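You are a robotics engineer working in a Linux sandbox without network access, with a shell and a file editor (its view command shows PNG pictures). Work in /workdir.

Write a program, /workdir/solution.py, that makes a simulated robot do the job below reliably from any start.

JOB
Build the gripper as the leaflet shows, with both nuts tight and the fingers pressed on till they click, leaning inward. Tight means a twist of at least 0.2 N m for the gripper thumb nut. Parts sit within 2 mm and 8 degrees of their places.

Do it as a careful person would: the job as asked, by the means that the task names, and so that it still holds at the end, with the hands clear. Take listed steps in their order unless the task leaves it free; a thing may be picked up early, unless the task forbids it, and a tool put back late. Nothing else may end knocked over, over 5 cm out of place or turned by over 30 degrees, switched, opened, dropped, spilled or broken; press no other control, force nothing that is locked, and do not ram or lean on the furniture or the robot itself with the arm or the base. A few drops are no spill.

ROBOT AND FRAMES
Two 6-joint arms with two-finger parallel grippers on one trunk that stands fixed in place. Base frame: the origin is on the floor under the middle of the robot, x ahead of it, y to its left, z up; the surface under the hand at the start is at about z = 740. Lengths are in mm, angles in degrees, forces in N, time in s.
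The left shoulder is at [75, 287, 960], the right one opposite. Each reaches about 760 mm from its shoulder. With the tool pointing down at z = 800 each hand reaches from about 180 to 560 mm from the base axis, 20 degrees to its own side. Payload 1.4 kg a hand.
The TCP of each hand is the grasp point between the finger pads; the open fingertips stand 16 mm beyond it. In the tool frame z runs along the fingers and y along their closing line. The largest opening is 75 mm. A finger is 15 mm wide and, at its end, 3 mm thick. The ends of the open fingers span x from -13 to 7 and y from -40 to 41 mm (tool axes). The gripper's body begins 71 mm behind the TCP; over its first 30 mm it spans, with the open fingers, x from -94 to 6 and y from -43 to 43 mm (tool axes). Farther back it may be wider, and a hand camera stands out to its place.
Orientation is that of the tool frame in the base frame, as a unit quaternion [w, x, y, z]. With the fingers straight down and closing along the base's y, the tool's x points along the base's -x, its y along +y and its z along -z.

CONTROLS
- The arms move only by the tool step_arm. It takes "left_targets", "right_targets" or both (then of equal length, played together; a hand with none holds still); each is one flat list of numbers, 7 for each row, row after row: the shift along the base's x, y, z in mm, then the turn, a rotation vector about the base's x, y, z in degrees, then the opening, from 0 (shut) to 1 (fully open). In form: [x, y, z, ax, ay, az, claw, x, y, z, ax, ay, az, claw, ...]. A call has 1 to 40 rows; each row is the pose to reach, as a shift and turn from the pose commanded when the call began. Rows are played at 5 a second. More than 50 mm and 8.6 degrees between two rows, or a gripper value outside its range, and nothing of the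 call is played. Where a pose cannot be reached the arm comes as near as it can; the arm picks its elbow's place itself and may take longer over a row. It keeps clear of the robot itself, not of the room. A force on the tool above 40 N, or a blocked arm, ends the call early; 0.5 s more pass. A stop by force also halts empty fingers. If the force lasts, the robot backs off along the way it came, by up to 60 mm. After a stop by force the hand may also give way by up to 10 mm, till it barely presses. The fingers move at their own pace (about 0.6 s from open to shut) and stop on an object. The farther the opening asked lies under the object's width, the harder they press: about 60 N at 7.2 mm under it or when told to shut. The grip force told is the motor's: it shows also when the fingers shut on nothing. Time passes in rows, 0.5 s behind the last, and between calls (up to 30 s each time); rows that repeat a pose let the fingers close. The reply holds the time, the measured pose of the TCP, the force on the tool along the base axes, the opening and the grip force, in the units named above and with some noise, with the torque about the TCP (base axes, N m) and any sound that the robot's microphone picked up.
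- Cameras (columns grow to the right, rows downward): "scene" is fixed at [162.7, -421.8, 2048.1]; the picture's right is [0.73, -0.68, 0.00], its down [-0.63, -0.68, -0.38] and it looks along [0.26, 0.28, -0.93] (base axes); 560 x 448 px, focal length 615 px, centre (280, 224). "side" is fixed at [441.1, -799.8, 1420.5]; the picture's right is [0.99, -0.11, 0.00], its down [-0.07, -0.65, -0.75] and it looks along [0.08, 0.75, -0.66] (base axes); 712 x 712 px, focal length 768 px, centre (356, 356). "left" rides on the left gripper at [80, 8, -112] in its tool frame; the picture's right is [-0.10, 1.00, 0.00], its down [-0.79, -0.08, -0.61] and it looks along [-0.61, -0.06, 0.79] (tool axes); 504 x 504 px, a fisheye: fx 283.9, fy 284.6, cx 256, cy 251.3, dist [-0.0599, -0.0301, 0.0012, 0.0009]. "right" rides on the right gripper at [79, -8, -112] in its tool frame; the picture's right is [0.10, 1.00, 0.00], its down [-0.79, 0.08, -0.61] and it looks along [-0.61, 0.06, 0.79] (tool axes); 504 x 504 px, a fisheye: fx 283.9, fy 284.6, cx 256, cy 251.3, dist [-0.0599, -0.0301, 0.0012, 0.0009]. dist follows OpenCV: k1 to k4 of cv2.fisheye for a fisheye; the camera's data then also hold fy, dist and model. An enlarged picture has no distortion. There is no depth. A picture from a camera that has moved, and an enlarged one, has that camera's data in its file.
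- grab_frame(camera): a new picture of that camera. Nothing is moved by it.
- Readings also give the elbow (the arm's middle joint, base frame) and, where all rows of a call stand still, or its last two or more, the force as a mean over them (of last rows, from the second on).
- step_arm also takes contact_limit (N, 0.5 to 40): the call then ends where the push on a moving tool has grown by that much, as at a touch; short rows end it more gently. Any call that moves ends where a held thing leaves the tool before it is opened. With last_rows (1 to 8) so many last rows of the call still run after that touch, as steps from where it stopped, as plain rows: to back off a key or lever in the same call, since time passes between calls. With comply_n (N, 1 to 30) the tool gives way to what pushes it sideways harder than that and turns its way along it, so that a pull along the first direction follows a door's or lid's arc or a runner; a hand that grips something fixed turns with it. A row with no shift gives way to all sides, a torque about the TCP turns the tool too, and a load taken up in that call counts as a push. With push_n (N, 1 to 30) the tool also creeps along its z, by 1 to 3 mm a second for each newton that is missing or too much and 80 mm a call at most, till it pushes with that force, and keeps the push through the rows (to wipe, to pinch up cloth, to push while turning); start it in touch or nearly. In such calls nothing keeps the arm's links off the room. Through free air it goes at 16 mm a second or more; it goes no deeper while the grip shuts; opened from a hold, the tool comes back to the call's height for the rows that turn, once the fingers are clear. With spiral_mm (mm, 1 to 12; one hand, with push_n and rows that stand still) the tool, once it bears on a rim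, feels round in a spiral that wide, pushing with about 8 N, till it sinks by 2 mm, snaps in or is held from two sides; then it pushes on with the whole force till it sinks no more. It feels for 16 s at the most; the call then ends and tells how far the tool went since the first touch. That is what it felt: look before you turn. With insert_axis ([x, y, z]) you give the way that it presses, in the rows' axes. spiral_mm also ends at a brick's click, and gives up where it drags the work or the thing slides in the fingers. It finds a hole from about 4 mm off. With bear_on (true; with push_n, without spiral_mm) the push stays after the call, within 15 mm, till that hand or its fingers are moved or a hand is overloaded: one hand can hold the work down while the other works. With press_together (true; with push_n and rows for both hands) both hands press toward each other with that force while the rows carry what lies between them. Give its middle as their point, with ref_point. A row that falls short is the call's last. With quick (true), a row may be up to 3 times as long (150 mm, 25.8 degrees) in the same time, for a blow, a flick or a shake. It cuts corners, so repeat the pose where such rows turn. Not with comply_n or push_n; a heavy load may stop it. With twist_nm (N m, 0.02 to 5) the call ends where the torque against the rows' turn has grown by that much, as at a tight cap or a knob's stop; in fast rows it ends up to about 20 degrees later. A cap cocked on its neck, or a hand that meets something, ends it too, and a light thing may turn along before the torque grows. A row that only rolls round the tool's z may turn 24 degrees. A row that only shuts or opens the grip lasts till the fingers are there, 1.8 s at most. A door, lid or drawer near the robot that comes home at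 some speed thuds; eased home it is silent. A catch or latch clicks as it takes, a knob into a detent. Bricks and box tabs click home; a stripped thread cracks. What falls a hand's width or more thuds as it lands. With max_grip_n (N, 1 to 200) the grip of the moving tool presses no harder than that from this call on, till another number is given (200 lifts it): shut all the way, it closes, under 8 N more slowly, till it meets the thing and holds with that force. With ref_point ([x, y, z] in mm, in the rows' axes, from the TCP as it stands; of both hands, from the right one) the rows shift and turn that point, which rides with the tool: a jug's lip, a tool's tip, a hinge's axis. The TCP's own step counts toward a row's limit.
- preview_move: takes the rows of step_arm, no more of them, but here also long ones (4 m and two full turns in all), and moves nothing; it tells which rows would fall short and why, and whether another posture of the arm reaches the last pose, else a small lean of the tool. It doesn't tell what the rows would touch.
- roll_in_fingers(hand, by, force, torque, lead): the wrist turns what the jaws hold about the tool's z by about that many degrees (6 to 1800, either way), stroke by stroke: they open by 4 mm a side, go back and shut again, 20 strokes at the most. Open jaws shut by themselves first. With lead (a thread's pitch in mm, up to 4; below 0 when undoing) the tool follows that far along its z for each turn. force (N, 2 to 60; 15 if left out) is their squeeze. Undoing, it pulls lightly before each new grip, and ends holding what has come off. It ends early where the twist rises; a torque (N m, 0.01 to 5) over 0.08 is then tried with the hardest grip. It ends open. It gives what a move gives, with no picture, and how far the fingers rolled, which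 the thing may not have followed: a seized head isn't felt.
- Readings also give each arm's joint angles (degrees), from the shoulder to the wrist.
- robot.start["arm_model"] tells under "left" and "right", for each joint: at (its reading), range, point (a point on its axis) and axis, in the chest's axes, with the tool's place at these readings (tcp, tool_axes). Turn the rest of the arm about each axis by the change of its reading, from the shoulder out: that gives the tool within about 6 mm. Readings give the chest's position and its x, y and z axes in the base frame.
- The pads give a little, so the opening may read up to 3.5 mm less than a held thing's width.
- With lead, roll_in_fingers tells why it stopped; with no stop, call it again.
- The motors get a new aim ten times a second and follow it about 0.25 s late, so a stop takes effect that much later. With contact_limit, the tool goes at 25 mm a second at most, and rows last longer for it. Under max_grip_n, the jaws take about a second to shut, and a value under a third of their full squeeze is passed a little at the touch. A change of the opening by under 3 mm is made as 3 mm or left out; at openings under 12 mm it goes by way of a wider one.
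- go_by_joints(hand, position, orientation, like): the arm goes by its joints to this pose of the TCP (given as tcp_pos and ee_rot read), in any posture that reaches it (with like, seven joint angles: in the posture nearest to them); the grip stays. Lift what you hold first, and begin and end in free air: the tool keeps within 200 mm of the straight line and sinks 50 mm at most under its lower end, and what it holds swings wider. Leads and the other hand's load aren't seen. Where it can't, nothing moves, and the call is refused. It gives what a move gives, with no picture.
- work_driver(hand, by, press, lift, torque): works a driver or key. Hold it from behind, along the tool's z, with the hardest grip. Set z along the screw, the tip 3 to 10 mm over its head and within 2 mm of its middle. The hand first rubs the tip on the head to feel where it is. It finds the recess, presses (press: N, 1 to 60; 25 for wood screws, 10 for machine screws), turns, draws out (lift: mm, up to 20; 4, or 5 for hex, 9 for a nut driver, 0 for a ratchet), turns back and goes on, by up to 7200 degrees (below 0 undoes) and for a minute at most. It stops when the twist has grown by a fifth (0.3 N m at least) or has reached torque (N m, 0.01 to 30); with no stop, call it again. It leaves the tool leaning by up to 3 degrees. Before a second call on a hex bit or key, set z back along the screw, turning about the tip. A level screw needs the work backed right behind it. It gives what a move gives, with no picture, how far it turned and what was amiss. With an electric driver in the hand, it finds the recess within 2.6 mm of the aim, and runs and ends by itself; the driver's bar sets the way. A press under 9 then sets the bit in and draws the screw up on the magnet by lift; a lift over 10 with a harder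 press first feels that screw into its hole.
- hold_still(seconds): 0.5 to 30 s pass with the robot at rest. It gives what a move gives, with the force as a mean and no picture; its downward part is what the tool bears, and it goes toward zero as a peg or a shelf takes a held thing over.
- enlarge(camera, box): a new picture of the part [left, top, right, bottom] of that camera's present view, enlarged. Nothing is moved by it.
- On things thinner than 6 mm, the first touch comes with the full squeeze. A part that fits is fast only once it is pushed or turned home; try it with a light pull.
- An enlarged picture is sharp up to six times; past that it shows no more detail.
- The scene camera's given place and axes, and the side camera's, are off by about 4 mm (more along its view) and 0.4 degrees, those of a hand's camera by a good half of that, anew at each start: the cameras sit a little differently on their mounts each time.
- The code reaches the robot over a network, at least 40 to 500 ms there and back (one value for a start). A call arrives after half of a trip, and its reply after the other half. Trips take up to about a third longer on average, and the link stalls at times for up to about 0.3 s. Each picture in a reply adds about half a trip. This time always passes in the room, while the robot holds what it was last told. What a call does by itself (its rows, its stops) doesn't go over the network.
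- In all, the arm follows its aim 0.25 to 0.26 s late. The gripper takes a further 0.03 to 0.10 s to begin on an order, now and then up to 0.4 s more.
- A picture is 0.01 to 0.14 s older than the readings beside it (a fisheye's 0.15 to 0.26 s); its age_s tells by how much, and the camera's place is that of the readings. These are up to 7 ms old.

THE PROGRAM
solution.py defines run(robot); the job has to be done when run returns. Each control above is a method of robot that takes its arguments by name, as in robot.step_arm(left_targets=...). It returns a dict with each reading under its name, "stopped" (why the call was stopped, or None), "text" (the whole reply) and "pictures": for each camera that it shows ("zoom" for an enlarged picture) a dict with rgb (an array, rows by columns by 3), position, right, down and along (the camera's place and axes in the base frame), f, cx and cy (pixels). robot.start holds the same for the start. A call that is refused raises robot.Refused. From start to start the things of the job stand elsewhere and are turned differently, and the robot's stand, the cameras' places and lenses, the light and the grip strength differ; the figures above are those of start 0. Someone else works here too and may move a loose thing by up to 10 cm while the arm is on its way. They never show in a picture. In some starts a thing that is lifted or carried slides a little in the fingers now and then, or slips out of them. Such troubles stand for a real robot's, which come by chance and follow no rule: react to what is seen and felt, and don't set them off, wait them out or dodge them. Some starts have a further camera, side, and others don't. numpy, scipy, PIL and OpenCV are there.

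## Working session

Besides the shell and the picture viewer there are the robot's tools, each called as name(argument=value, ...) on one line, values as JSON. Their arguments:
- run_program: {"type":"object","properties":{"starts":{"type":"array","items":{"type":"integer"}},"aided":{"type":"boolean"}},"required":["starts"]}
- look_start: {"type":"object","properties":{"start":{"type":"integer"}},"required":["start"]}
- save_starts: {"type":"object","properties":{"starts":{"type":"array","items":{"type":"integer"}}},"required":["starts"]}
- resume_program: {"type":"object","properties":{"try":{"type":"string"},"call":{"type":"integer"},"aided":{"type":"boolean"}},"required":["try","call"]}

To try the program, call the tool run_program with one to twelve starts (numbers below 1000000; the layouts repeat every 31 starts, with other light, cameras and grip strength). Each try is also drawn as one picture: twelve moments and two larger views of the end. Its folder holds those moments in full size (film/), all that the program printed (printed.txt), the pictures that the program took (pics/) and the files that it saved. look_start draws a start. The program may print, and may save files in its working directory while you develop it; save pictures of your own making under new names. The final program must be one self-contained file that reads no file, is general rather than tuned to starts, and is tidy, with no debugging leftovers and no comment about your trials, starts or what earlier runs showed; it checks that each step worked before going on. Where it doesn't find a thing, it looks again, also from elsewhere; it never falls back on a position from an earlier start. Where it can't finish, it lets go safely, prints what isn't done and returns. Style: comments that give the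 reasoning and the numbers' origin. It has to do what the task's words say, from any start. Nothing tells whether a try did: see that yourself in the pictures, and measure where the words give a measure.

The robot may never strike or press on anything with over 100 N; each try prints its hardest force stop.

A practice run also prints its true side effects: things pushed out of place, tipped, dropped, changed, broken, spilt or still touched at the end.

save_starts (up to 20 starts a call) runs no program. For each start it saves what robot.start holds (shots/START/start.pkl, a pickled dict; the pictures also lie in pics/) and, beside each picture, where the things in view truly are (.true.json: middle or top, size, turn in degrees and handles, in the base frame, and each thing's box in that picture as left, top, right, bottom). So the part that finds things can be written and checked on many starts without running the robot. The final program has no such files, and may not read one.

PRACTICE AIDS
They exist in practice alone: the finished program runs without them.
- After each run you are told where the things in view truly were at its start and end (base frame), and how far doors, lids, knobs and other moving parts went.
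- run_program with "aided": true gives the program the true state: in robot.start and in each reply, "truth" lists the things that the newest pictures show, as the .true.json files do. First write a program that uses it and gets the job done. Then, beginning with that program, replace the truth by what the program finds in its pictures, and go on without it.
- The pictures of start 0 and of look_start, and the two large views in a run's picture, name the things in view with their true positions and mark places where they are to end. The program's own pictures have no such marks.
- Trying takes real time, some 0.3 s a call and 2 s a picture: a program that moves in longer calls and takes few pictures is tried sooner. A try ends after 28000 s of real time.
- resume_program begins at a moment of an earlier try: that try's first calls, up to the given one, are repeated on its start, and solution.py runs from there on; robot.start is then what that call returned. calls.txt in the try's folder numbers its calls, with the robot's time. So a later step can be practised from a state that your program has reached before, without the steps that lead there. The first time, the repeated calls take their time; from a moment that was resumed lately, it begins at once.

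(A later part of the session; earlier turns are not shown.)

```bash
cd /workdir; ls; wc -l src/*.py; cat dev.py; cat tl.sh lg.sh lv.sh lz.sh ov.sh
```

```text
__pycache__
an1.py
an10.py
an11.py
an12.py
an13.py
an14.py
an15.py
an16.py
an17.py
an18.py
an19.py
an2.py
an20.py
an21.py
an22.py
an23.py
an24.py
an25.py
an26.py
an27.py
an3.py
an4.py
an5.py
an6.py
an7.py
an8.py
an9.py
cal11.pkl
cal38.pkl
cols.pkl
dev.py
devarm.py
dimfit.py
dims1.py
dims2.py
dims3.py
dims4.py
dims5.py
dims6.py
e1.py
ed.py
fl.py
jl.py
jp.py
kin0.py
lg.sh
log.txt
lv.sh
lz.sh
mont.py
o1.txt
o2.txt
ov.sh
picmap.py
pics
plot.py
rect_leaf.py
runs
shots
sol_dev_full.py
solution.py
src
src_bak1
src_bak2
start0
t1.py
t10.py
t11.py
t12.py
t13.py
t2.py
t3.py
t4.py
t5.py
t6.py
t7.py
t8.py
t9.py
tl.sh
truth.py
v2.py
vz.py
vz2.py
   104 src/a_geom.py
   192 src/b_shape.py
   231 src/c_view.py
    99 src/d_parts.py
    79 src/e_kin.py
    86 src/f_belief.py
   383 src/g_arm.py
   100 src/h_grasp.py
   163 src/i_scene.py
   226 src/j_plan.py
   287 src/k_skill.py
   289 src/l_find.py
   463 src/m_job.py
  2702 total
"""Development harness: logging, overlays, checkpoints."""
import sys, os, time, pickle, traceback
os.environ.setdefault('OMP_NUM_THREADS','1'); os.environ.setdefault('OPENBLAS_NUM_THREADS','1')
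sys.path.insert(0,'/workdir/src'); sys.path.insert(0,'/workdir')
import importlib, glob
MODS=[importlib.import_module(os.path.basename(f)[:-3]) for f in sorted(glob.glob('/workdir/src/[a-z]_*.py'))]
globals().update({k:v for k,v in vars(MODS[-1]).items() if not k.startswith('__')})
import truth as TR
cv2.setNumThreads(1)
np.set_printoptions(precision=2,suppress=True,linewidth=200)
STATE={'calls':0,'t0':time.time(),'pic':0,'time':0,'truth':None,'log':None}
def fmt(w):
    if isinstance(w,(float,np.floating)): return '%.2f'%w
    if isinstance(w,np.ndarray): return '['+' '.join('%.2f'%v for v in w.ravel())+']'
    return str(w)
def note(*words):
    if STATE['log'] is None: STATE['log']=open('log.txt','a')
    STATE['log'].write('%d t%.0f r%.0f '%(STATE['calls'],STATE['time'],time.time()-STATE['t0'])+' '.join(map(fmt,words))+'\n'); STATE['log'].flush()
for m in MODS: m.note=note
class Proxy:
    def __init__(s,robot): s.__dict__['robot']=robot; s.__dict__['start']=robot.start; s.__dict__['Refused']=robot.Refused
    def __getattr__(s,name):
        f=getattr(s.robot,name)
        def call(**k):
            r=f(**k); STATE['calls']+=1; STATE['time']=r.get('time_s',STATE['time'])
            if r.get('truth'): STATE['truth']=r['truth']
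            if name in('step_arm','hold_still'):
                for line in r['text'].split('\n'):
                    if not line.startswith(("stops so far","left_","right_","chest",'time_s','stopped','left joints allow','right joints allow')) and line.strip(): note('  TEXT',line[:260])
            if r.get('stopped'): note('  STOP',r['stopped'])
            return r
        return call
def overlay(picture,where,parts,screens,name,label=''):
    im=cv2.cvtColor(picture.rgb,cv2.COLOR_RGB2BGR).copy(); e=Edges(picture,where,parts,screens)
    if len(e):
        px,_=e.project(where); sure=e.match(where,1.3)[2]
        for p,s in zip(px,sure): cv2.circle(im,tuple(int(round(v*4)) for v in p),4,(0,255,0) if s>0.3 else (255,0,255),-1,cv2.LINE_AA,2)
    cv2.putText(im,label,(4,im.shape[0]-8),0,0.6,(0,255,255),2)
    os.makedirs('ov',exist_ok=True); cv2.imwrite('ov/%s.jpg'%name,im)
_measure=Scene.measure
def measure(self,camera,pictures,thing,company=(),stray=None,*a,**k):
    before=inv(camera.pose)@thing.pose@pose(thing.shape.middle); t=time.process_time()
    fit=_measure(self,camera,pictures,thing,company,stray,*a,**k)
    after=inv(camera.pose)@thing.pose@pose(thing.shape.middle); STATE['pic']+=1; seems=self.relation(camera,thing)[0]
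    R=camera.pose[:3,:3]; g=gap(before,after); g=np.r_[R@g[:3],R@g[3:]]
    rates=self.relation(camera,thing)[1]; Rt=thing.pose[:3,:3]; sd=np.sqrt(np.diag(Rt@rates[:3]@self.belief.cov@rates[:3].T@Rt.T))
    note('  m%d'%STATE['pic'],thing.name,'+%d'%len(company),'held' if isinstance(thing.parent,Arm) else '', 'q %.2f n %d'%(fit.quality,fit.count) if fit else 'NONE','d',g,'sd',sd,'sw %.1f%%'%(100*self.belief.mean[thing.swell][0]),'cpu %.1f'%(time.process_time()-t))
    to=inv(camera.pose); parts=[(t.shape,inv(after)@to@t.pose) for t in (thing,*company)]
    screens=[(t.shape,to@t.pose) for t in self.things if t is not thing and t not in company]
    if isinstance(camera.parent,Arm): screens+=[(s,to@p) for s,p in hand_shapes(camera.parent.pose,camera.parent.width)[:-1]]
    overlay(pictures[0],seems,parts,[(sh,seems@inv(after)@p) for sh,p in screens],'%04d'%STATE['pic'],'%d %s %s'%(STATE['pic'],thing.name,'%.2f'%fit.quality if fit else 'NONE'))
    return fit
Scene.measure=measure
_play=Arm.play
def play(self,*a,**k):
    p_before=self.pressed; p0=self.pose; aim0=self.chain.forward(self.aim)
    try: return _play(self,*a,**k)
    finally:
        with open('joints.txt','a') as f: f.write('%d %d %.2f '%(STATE['calls'],self.side,STATE['time'])+' '.join('%.3f'%v for v in (*self.q,*self.aim,*self.reply[self.hand+'_wrist_force'],*self.reply[self.hand+'_wrist_torque']))+'\n')
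        if STATE.get('verbose',True):
            p=self.pose; note('    ',self.hand[0],'at',p[:3,3],'moved',gap(p0,p),'aim+',gap(aim0,self.chain.forward(self.aim))[:3],'lead',gap(self.chain.forward(self.q),self.chain.forward(self.aim))[:3],'p %.1f'%p_before,'w %.1f'%self.width,'F',np.array(self.reply[self.hand+'_wrist_force']),'T',np.array(self.reply[self.hand+'_wrist_torque']))
Arm.play=play
class Pick(pickle.Pickler):
    def persistent_id(s,o):
        if isinstance(o,Proxy): return 'robot'
        if isinstance(o,Kind): return 'kind:'+o.name
        if isinstance(o,Shape):
            for n,sh in SHAPES.items():
                if sh is o: return 'shape:'+n
def checkpoint(obj,label=''):
    os.makedirs('ck',exist_ok=True)
    with open('ck/%05d.pkl'%STATE['calls'],'wb') as f: Pick(f).dump((obj,{k:STATE[k] for k in('calls','pic','time')}))
    note('CHECKPOINT',STATE['calls'],label)
def restore(robot,run,call):
    class Un(pickle.Unpickler):
        def persistent_load(s,p):
            return robot if p=='robot' else KINDS[p[5:]] if p.startswith('kind:') else SHAPES[p[6:]]
    obj,st=Un(open('/workdir/runs/%s/ck/%05d.pkl'%(run,call),'rb')).load(); STATE.update(st); return obj
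def layout_of(robot):
    """Which of the saved layouts this start is (by the arms' start poses)."""
    best=[]
    for t in robot.start['truth']:
        if t['name']=='gripper body': c=np.array(t['centre'])
    for s in range(31):
        b=[t for t in TR.all_truth(s) if t['name']=='gripper body'][0]; best.append(norm(np.array(b['centre'])-c)+abs(wrap(b['yaw']-[t for t in robot.start['truth'] if t['name']=='gripper body'][0]['yaw'])))
    return int(np.argmin(best))
def true_gap(thing):
    """Nearest true thing of that name against the belief."""
    best=None
    for t in STATE['truth'] or []:
        if TR.NAMES.get(t['name'])==thing.name:
            d=norm(np.array(t['centre'])-apply(thing.pose,thing.shape.middle))
            if best is None or d<best[0]: best=(d,t)
    if best: note('  TRUTH',thing.name,best[1]['centre'],'yaw',best[1]['yaw'],'tilt',best[1]['tilt'],'z',best[1]['foot_top_z'],'belief',apply(thing.pose,thing.shape.middle),'yaw',yaw_of(thing.pose),'tilt',angle_between(thing.pose[:3,2],Z))
def mark(scene,label): checkpoint(scene,label)
for m in MODS: m.mark=mark
def aided_scene(robot):
    sc=Scene(robot); s=layout_of(robot); note('layout',s)
    TR.fill(sc,TR.all_truth(s),0.6,1.0); return sc
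def named(sc,name,parent=False): return [t for t in sc.things if t.name==name and (parent is False or t.parent is parent)]
def guarded(f):
    def run(robot):
        try: f(Proxy(robot))
        except Exception as e:
            note('EXC',traceback.format_exc()); print(repr(e)[:200])
        note('END'); print('calls',STATE['calls'],'real %.0f'%(time.time()-STATE['t0']),'cpu %.0f'%time.process_time())
    return run
#!/bin/bash
# usage: tl.sh run... ; insertion history
for r in "$@"; do echo == $r; python - runs/$r/log.txt <<'P'
import sys,re
out=''
for l in open(sys.argv[1]):
    w=l.split()
    if len(w)<5: continue
    v=[float(x) for x in re.findall(r'-?\d+\.\d+',l)]
    if w[3]=='touched':
        if not out: out='%s %s'%(w[0],w[4])
        out+=' (%.1f %.1f %.1f)'%tuple(v[:3])
    elif w[3]=='BUILT': print(out,'=>',w[5][0],'[%.1f %.1f %.1f | %.1f]'%(*v[:3],v[5]),'click'*(w[-1]=='True')); out=''
    elif w[3]=='TROUBLE': print(out,'TROUBLE',w[0],' '.join(w[4:14])); out=''
    elif w[3]=='CENTRE' or w[3:5]==['NUT','END']: print(out,' '.join(w[3:])[:150]); out=''
P
done
#!/bin/bash
# usage: lg.sh run [from_call to_call] ; without moves
grep -v '^[0-9]* t[0-9]* r[0-9]*      [lr] at' runs/$1/log.txt | awk -v a=${2:-0} -v b=${3:-999999} '($1>=a && $1<=b) || $1 !~ /^[0-9]+$/' | grep -v "stops so far" | sed 's/ cpu [0-9.]*//; s/  */ /g'
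#!/bin/bash
awk -v a=${2:-0} -v b=${3:-999999} '($1>=a && $1<=b)' runs/$1/log.txt | grep -v "stops so far" | sed 's/ cpu [0-9.]*//; s/  */ /g; s/ T \[.*//; s/\(\.[0-9]\)[0-9]/\1/g; s/ t[0-9]* r[0-9]*//'
#!/bin/bash
# compact moves: call, position, lead, force
./lv.sh "$@" | sed -E 's/ moved \[[^]]*\]//; s/ sd \[.*//; s/ [lr] at//' | cut -c1-130
#!/bin/bash
# usage: ov.sh run cols scale n1 n2 ...
r=$1; c=$2; s=$3; shift 3; f=""; for n in "$@"; do f="$f runs/$r/ov/$(printf %04d $n).jpg"; done
python - $c $s $f <<'P'
import sys,cv2; sys.path.insert(0,'/workdir')
from mont import montage
ims=[cv2.resize(cv2.imread(f),(600,600),interpolation=cv2.INTER_AREA) for f in sys.argv[3:]]
montage(ims,int(sys.argv[1]),'/workdir/pics/m.png',float(sys.argv[2]))
P
```

```bash
cd /workdir; cat src/m_job.py
```

```text
from l_find import *
# ---------------------------------------------------------------------------------------------
# The job
# ---------------------------------------------------------------------------------------------
BENCH = (320.0, 0.0)      # here both hands reach all of the gripper with their tools upright
SLIDER_X = 26.0           # where the leaflet shows the sliders' posts
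THREAD, PITCH = 7.4, 1.25      # a nut rests this far over the cover till its thread takes
FREE_TURN = 360 * THREAD / PITCH - 30
# The leaflet's steps in their order: the part, how many, what it goes on, its place in the frame of
# that, how far over this place the two first meet, and the most N that it is pressed on with.
STEPS = [("servo", 1, "body", (-10, 0, 16), 24, 0),
         ("spacer", 2, "body", (STUD_X, 0, 40), 48.3, 0),
         ("frame", 1, "body", (0, 0, 52), 36.3, 0),
         ("pinion", 1, "servo", (10, 0, 42), 10.5, 0),
         ("slider", 2, "frame", (0, 0, 6), 10.5, 0),
         ("cover", 1, "body", (0, 0, 68.6), 20.2, 0),
         ("nut", 2, "body", (STUD_X, 0, 74.6 + THREAD), 13.7 - THREAD, 0),
         ("finger", 2, "slider", (0, 0, 18), 12.8, 32),
         ("tip", 2, "finger", (-8, 0, 36), 21, 22)]


class Seat:
    """The place of one part. side tells the body's two ends apart; part is what has been put there."""

    def __init__(self, scene, side, name, mate, offset, entry, push):
        self.scene, self.side, self.name, self.mate_name = scene, side, name, mate
        self.offset, self.entry, self.push = np.array(offset, float), entry, push
        # From this height a part drops home by itself, or is guided well enough to be pressed on.
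        self.enough = entry - 4 if push else min(4.5, entry - 3)
        self.alike, self.part, self.arm, self.has_clicked, self.turned = np.eye(4), None, None, False, 0.0

    def built(self, name, side=1):
        return (self.scene.seats.get((name, side)) or self.scene.seats[name, 1]).part

    @property
    def mate(self):
        return self.scene.body if self.mate_name == "body" else self.built(self.mate_name, self.side)

    @property
    def plain(self):
        body, mate = self.scene.body.pose, self.mate.pose
        if self.mate_name == "body":
            return body @ pose(self.offset * [self.side, 1, 1])
        if self.name == "pinion":
            # Square to the frame, its teeth take the sliders just where they belong.
            return pose(apply(mate, self.offset), self.built("frame").pose[:3, :3])
        if self.name == "slider":
            guide = mate @ level(*self.offset, 180 * (mate[:3, 0] @ body[:3, 0] * self.side < 0))
            gear = inv(guide) @ self.built("pinion").pose
            # The first one's teeth go between the pinion's, whose pitch circle has a radius of 12;
            # the second has to mirror the first.
            out = (SLIDER_X - 12 * np.radians(wrap(yaw_of(gear), 22.5)) if self.side > 0
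                   else gear[0, 3] - (inv(guide) @ self.built("slider").pose)[0, 3])
            return guide @ level(gear[0, 3] + out, 0, 0)
        return mate @ pose(self.offset)

    @property
    def pose(self):
        return self.plain @ self.alike

    @property
    def alikes(self):
        return [alike for alike in KINDS[self.name].alike if alike[2, 2] > 0]

    def miss(self, thing):
        return thing.pose[:3, 3] - self.plain[:3, 3]

    def guides(self, thing):
        """Whether the thing is far enough in to go nowhere else."""
        return norm(self.miss(thing)[:2]) < 2 and self.miss(thing)[2] < self.entry - 3.5


def orient(scene, arm):
    """At first the hand may be 30 mm from where it is read. A wide view of all things ties it to them."""
    tray = scene.trays[arm.side < 0]
    park(scene, arm.other)
    for x, z in ((400, 960), (470, 890)):
        turn = rot(Z * 20 * arm.side * (z < 900)) @ rot(Y * 170)
        travel(scene, arm, within_reach(arm, pose((x, 0.8 * tray.pose[1, 3], z), turn)), MOST_OPENING)
        if not arm.is_calibrated:
            scene.calibrate_mount(arm)
        if not scene.measure(arm.camera, [arm.shoot()], tray, scene.things, loose=1.0, least=0.2):
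            raise NotSeen("the trays aren't seen from the hand")
    if not arm.is_calibrated:
        raise NotSeen(f"the {arm.hand} jaws aren't seen")


def get_ready(scene):
    first = scene.onlookers[0]
    places = guess_trays(first, first.shoot())
    middle = np.mean([place[1, 3] for place in places])
    # A wall stands 600 mm to the left of the trays' middle, and a forearm needs 150 mm.
    scene.fixtures = KEEP_OUT + [(WALL, level(0, middle + 585, MAT_Z))]
    for arm in scene.arms:
        arm.set_park(np.clip(arm.side * middle + 450 - abs(arm.chain.shoulder[1]), 40, 175))
    survey(scene)
    for arm in scene.arms:
        if not arm.is_calibrated:
            scene.calibrate_mount(arm)
        orient(scene, arm)


def bring(scene, name, goals, rise):
    """Gets a loose part into a hand that can take it to one of the goals. Tells the last transfer."""
    things = [thing for thing in scene.children(None) if thing.name == name]
    if not things:
        raise NotSeen(f"no {name} is seen")
    # One that has come to lie on the body has to go first.
    things = [thing for thing in things if corners_of(thing)[:, 2].min() > MAT_Z + 20] or things
    for _ in range(5):
        transfers = [plan(scene, thing, goals, rise) for thing in things]
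        transfer = min(filter(None, transfers), key=lambda transfer: transfer.cost, default=None)
        if transfer is None:
            for thing in things:
                thing.lose()
            raise Trouble(f"neither hand can take the {name}")
        thing, things = transfer.thing, [transfer.thing]
        note("PLAN", thing.name, transfer.arm.hand, "cost", transfer.cost, "width", transfer.width, "goal", transfer.goal, "tilt", tilt_of(thing.pose @ transfer.alike @ transfer.grasp), tilt_of(transfer.place @ transfer.grasp))
        grip(scene, transfer)
        lift(scene, transfer.arm, thing)
        if transfer.goal is not None:
            return transfer
        set_down(scene, transfer.arm, thing, transfer.place)
    raise Trouble(f"the {name} doesn't come to lie as planned")


def fetch_body(scene):
    """Sets it on the bench, if it isn't there and can still be gripped from above."""
    body = scene.body
    is_there = norm(body.pose[:2, 3] - BENCH) < 45 and abs(wrap(yaw_of(body.pose) - 90, 180)) < 50
    goals = [level(*BENCH, MAT_Z, yaw) for yaw in (90, -90)]
    if body.is_lost or not is_there and (not scene.children(body) or plan(scene, body, goals, 10)):
        transfer = bring(scene, "body", goals, 10)
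        set_down(scene, transfer.arm, body, transfer.place)


def take(scene, seat):
    transfer = bring(scene, seat.name, [seat.plain @ alike for alike in seat.alikes], seat.entry)
    seat.arm, seat.alike, seat.has_clicked = transfer.arm, seat.alikes[transfer.goal], False
    mark(scene, "held " + seat.name)
    return transfer.thing


def take_again(scene, seat):
    """Grips the part where it has stuck."""
    thing = seat.part
    transfer = plan(scene, thing, [seat.plain @ alike for alike in seat.alikes], 0)
    if transfer is None:
        raise Trouble(f"neither hand can take the {seat.name}")
    grip(scene, transfer)
    seat.part, seat.arm = None, transfer.arm
    check_grip(scene, seat.arm, thing)
    seat.alike = min(seat.alikes, key=lambda alike: norm(gap(seat.plain @ alike, thing.pose)[3:]))
    return thing


def put_in(scene, seat, thing):
    arm = seat.arm
    arm.heard.clear()

    def has_clicked():
        seat.has_clicked |= any("snap" in line or "click" in line for line in arm.heard)
        return seat.has_clicked

    free = fit_in(scene, arm, thing, seat)
    if seat.push:
        press_home(arm, seat.push, has_clicked)
        has_clicked()
    arm.relax(free)
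    seat.part = thing
    release(scene, arm, thing, scene.body, seat.pose, np.zeros((6, 6)), doubts(0.3, 0.3, 0.2, 0.3, 0.3, 0.5))


def look_at_seat(scene, seat, unlike=None):
    """Measures the part in its seat; with unlike, from another side than that tool pose does."""
    arm, thing = seat.arm, seat.part
    if unlike is not None or norm((arm.pose - seat.pose)[:2, 3]) > 50:
        park(scene, arm.other)
        tool = viewpoint(arm, seat.pose[:3, 3], top_of_body(scene) + JAW_END + 22, unlike)
        travel(scene, arm, arm.pose if tool is None else tool, MOST_OPENING)
    survey_body(scene, arm)
    stray = doubts(0.3, 0.3, max(4, seat.entry / 3), 1.5, 1.5, 1.5) + along_guide(scene, thing, 2 * (seat.name in SLIDING))
    picture = arm.zoom(corners_of(thing, 22))
    return scene.measure(arm.camera, [picture], thing, stray=stray, least=LEAST_QUALITY)


def is_seated(scene, seat):
    """The job allows 2 mm. One view can't tell a rise from a shift, so a doubtful one gets a second."""
    thing, is_seen = seat.part, False
    for unlike, most in ((None, 1.0), (seat.arm.pose, 1.5)):
        is_seen |= bool(look_at_seat(scene, seat, unlike))
        miss = seat.miss(thing)
        note("BUILT", thing.name, is_seen, gap(seat.pose, thing.pose), seat.has_clicked)
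        # A slider may run with the pinion, but the second must not be a tooth (4.7 mm) off the first.
        if is_seen and miss[2] < most and norm(miss[:2]) < (4 if seat.name == "slider" and seat.side > 0 else 2.3):
            return True
    if not is_seen:
        seat.part = None
        thing.lose()
        raise NotSeen(f"the {seat.name} isn't seen in its place")
    return False


def build_in(scene, seat):
    if seat.part is None:
        put_in(scene, seat, take(scene, seat))
    for tries_left in (2, 1, 0):
        # A finger that looks home but wasn't heard to click gets one more push.
        if is_seated(scene, seat) and (seat.name != "finger" or seat.has_clicked or tries_left < 2):
            return
        if tries_left:
            thing = take_again(scene, seat)
            if not seat.guides(thing):
                lift(scene, seat.arm, thing)
            put_in(scene, seat, thing)
    raise Trouble(f"the {seat.name} doesn't sit right")


# ----- the nuts

def nut_grip(seat, yaw, height):
    """The upright tool with its jaws' ends that far over a nut's seat."""
    return level(*seat.plain[:3, 3], yaw) @ pose((PAD_X, 0, height + JAW_END), rot(Y * 180))


def stroke_range(seat):
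    """The yaws at the two ends of the longest clockwise stroke that the arm can make there."""
    yaws = np.arange(0, -720, -5.0)
    fine = seat.arm.strain(np.array([nut_grip(seat, yaw, 8) for yaw in yaws])) < 2
    runs = np.split(np.arange(len(yaws)), np.flatnonzero(np.diff(fine)) + 1)
    longest = max(runs, key=lambda run: len(run) * fine[run[0]])
    if not fine[longest[0]] or len(longest) < 12:
        raise Trouble("the hand can't turn the nut there")
    return yaws[longest[0]], max(yaws[longest[-1]], yaws[longest[0]] - 240)


def turn_nut(seat, by, pace=1.0, **options):
    """Clockwise about the stud. Tells if the twist stopped it."""
    arm = seat.arm
    start, count = arm.pose, int(np.ceil(by / (0.9 * ROW_DEGREES * pace)))
    try:
        arm.follow([shifted(turned(start, -Z * angle, seat.plain[:3, 3]), -Z * PITCH * angle / 360)
                    for angle in np.linspace(0, by, count + 1)[1:]], pace=pace, **options)
    except Stopped:
        return True
    finally:
        seat.turned += wrap(yaw_of(start) - yaw_of(arm.pose) - 130) + 130
    return False


def start_nut(scene, seat):
    """Sets a nut on its stud and gives it the first turn while the push lasts."""
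    nut = take(scene, seat)
    first, last = stroke_range(seat)
    seat.alike = min(seat.alikes, key=lambda alike: norm(gap(seat.plain @ alike @ inv(nut.local),
                                                             nut_grip(seat, first - 8, 0))[3:]))
    free = fit_in(scene, seat.arm, nut, seat)
    seat.turned = 0.0
    turn_nut(seat, first - last - 16)
    seat.arm.relax(free)
    seat.part = nut
    nut.hand_over(scene.body, shifted(seat.plain, -0.5 * Z), np.zeros((6, 6)), doubts(0.1, 0.1, 1, 0.3, 0.3, 0.01))


def regrip_nut(scene, seat, first):
    """Opens, swings back to the yaw first, and shuts on the nut again."""
    arm, nut, body = seat.arm, seat.part, scene.body
    over = seat.miss(nut)[2] + 16
    if norm((arm.pose - nut.pose)[:2, 3]) > 15:
        park(scene, arm.other)
        travel(scene, arm, nut_grip(seat, first, over + 15), 40)
        survey_body(scene, arm)
    else:
        arm.open(40)
        arm.glide(shifted(arm.pose, Z * 12))
        back = (first + 30 - (yaw_of(arm.pose) - 180)) % 360 - 30
        yaws = np.linspace(first - back, first, int(abs(back) / (1.8 * ROW_DEGREES)) + 2)[1:]
        arm.follow([nut_grip(seat, yaw, over) for yaw in yaws], pace=2)
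    nut.blur(doubts(0.01, 0.01, 0.5, 0.01, 0.01, 0.01))
    body.blur(body.sliding(1, 1))
    picture = arm.zoom(corners_of(nut, 25))
    rest = [thing for thing in scene.children(body) if thing is not nut]
    if not scene.measure(arm.camera, [picture], body, rest, body.sliding(3, 3), loose=0.1):
        raise NotSeen("the body isn't seen under the nut")
    if not scene.measure(arm.camera, [picture], nut, stray=doubts(0.01, 0.01, 2, 0.01, 0.01, 0.01)):
        seat.part = None
        nut.lose()
        raise NotSeen("the nut isn't seen on its stud")
    arm.approach(nut_grip(seat, first, seat.miss(nut)[2] + 5), 0, 1.5)
    arm.shut(HARDEST_GRIP)
    note("NUT", seat.miss(nut), "body", body.pose[:2, 3], yaw_of(body.pose), arm.width)
    if not 20 < arm.width < 28:
        raise Trouble("the jaws missed the nut")


def tighten(seat):
    """Turns in short steps. The wrist's friction reads as 0.1 N m, so the 0.2 N m that are asked
    for are safely passed at 0.36; from about 0.5 on the whole gripper turns on the mat."""
    twists = []
    while len(twists) < 16 and not (len(twists) > 2 and np.mean(twists[-3:]) > 0.43):
        turn_nut(seat, 3)
        twists.append(seat.arm.twist)
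        note("more", seat.turned, seat.arm.twist, seat.arm.force)
    return np.convolve(twists, np.ones(3) / 3, "valid").max() > 0.36


def screw_on(scene, seat):
    if seat.part is None:
        start_nut(scene, seat)
    arm, is_snug = seat.arm, False
    first, last = stroke_range(seat)
    for _ in range(int(12 * 360 / (first - last))):      # twice the six turns that it takes
        mark(scene, "stroke")
        regrip_nut(scene, seat, first)
        if is_snug:
            free = arm.lead
            is_tight = tighten(seat)
            arm.relax(free)
            if is_tight:
                break
            is_snug = False
        else:
            # A stop comes 0.25 s late, so the end of the thread is neared slowly.
            fast = np.clip(FREE_TURN - seat.turned, 0, first - last)
            is_snug = any(turn_nut(seat, by, pace, twist_nm=0.25)
                          for by, pace in ((fast, 2), (first - last - fast, 0.45)) if by > 5)
            # A stop before the last turn comes from the arm's own friction.
            is_snug &= seat.turned > 5 * 360 or seat.miss(seat.part)[2] < 2.5 - THREAD
            is_snug |= seat.turned > 7 * 360
            note("stroke", is_snug, seat.turned, arm.twist, arm.force)
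    else:
        raise Trouble("the nut doesn't get tight")
    let_go(arm, 40, 35)
    look_at_seat(scene, seat)
    note("NUT END", seat.miss(seat.part), seat.turned, "body", scene.body.pose[:2, 3], yaw_of(scene.body.pose))
    if seat.turned < 5 * 360 and seat.miss(seat.part)[2] > 1.5 - THREAD:
        raise Trouble("the nut is tight before it is down")


# ----- the last look

def centre_fingers(scene, seat):
    """Pressing on may have run the sliders along their guide. The jaws serve as a gauge: they shut
    on the two tips from outside, or open between them, to the width that these should have."""
    arm, body = seat.arm, scene.body
    tips = [seat.built("tip", side) for side in (1, -1)]
    tip_x = SLIDER_X + seat.offset[0]

    def tool(flip, height):
        return body.pose @ level(0, 0, tips[0].local[2, 3] + 26 + height, flip) @ pose(
            (PAD_X, 0, JAW_END), rot(Y * 180))

    flip = min((90, -90), key=lambda flip: arm.strain(tool(flip, 25)))
    for tries_left in (2, 1, 0):
        park(scene, arm.other)
        travel(scene, arm, tool(flip, 25), MOST_OPENING)
        survey_body(scene, arm)
        picture = arm.zoom(np.vstack([corners_of(tip, 15) for tip in tips]))
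        for tip in tips:
            tip.blur(along_guide(scene, tip, 1))
            scene.measure(arm.camera, [picture], tip)
        off = np.mean([abs(tip.local[0, 3]) for tip in tips]) - tip_x
        note("CENTRE", off, [tip.local[:3, 3] for tip in tips])
        if abs(off) < (0.8 if tries_left else 1.5):
            return
        if tries_left:
            # A tip is 13.6 mm thick, and a jaw 3.4 mm where it meets one.
            gauge = 2 * tip_x + 13.6 if off > 0 else 2 * tip_x - 13.6 - 2 * 3.4
            clear = gauge + 2 * off + 6 * np.sign(off)
            arm.open(clear)
            arm.approach(tool(flip, -7), 11, 0.6)
            arm.approach(tool(flip, -7), 0, 0.4)
            arm.open(gauge)
            let_go(arm, gauge + 6 * np.sign(off), 30)
            for part in scene.children(body):
                if part.name in SLIDING:
                    part.nominal = shifted(part.nominal, -X * off * np.sign(part.local[0, 3]))
    raise Trouble("the sliders don't sit at their places")


# ----- when something goes wrong

def clear_hand(scene, arm):
    """Puts down what the hand still holds, opens it and takes it up."""
    for thing in scene.children(arm):
        for _ in range(3):
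            try:
                arm.play([arm.aim], rest=3)
                put_aside(scene, arm, thing)
                break
            except Slipped:
                break
            except Trouble as trouble:
                print(f"  ({trouble})")
        arm.open(arm.held_width + 12 if arm.held_width else arm.opening)
        seats = [seat for seat in scene.seats.values() if seat.name == thing.name and seat.arm is arm
                 and seat.part is None and norm(seat.miss(thing)[:2]) < 3]
        if seats:
            # Right over its seat, it may well have dropped into it.
            seats[0].part = thing
            thing.hand_over(scene.body, seats[0].pose, np.zeros((6, 6)), doubts(0.3, 0.3, 0.2, 0.3, 0.3, 0.5))
        else:
            thing.lose()
    if norm(gap(arm.pose, arm.parked)[:3]) > 40:
        let_go(arm, max(arm.opening, arm.width + 12), max(885 - lowest(arm.pose, arm.width)[0], 10))
        if scene.lost and not scene.trays[0].is_lost:
            arm.open(MOST_OPENING)
            search_from_hand(scene, arm)


def insist(scene, step, *arguments):
    """Does a step. After trouble it clears the hands, looks at all things anew and begins again."""
    troubles = (Trouble, scene.robot.Refused)
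    for tries_left in range(5, -1, -1):
        try:
            return step(scene, *arguments)
        except troubles as trouble:
            print(trouble)
            note("TROUBLE", trouble)
            mark(scene, "trouble")
        for remedy in (*(partial(clear_hand, arm=arm) for arm in scene.arms), survey):
            try:
                remedy(scene)
            except troubles as trouble:
                print(f"  ({trouble})")
                note("TROUBLE2", trouble)
    raise Trouble("it failed six times")


def mount(scene, seat):
    search_with_hands(scene)
    fetch_body(scene)
    (screw_on if seat.name == "nut" else build_in)(scene, seat)


def park_both(scene):
    for arm in scene.arms:
        park(scene, arm)


def agenda(scene):
    for name, count, *how in STEPS:
        for side in (1, -1)[:count]:
            scene.seats.setdefault((name, side), Seat(scene, side, name, *how))
    return ([("finding the parts", get_ready)]
            + [(f"{name} {1 + (side < 0)}", mount, seat) for (name, side), seat in scene.seats.items()]
            + [("centring the sliders", centre_fingers, scene.seats["tip", -1]), ("parking the hands", park_both)])


def work(scene, first=0):
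    steps = agenda(scene)
    for number, (label, *step) in list(enumerate(steps))[first:]:
        mark(scene, "step %d %s" % (number, label))
        try:
            insist(scene, *step)
        except Trouble:
            print("Not done:", ", ".join(label for label, *_ in steps[number:-1]))
            return
    print("The gripper is built.")


def mark(scene, label):
    pass
```

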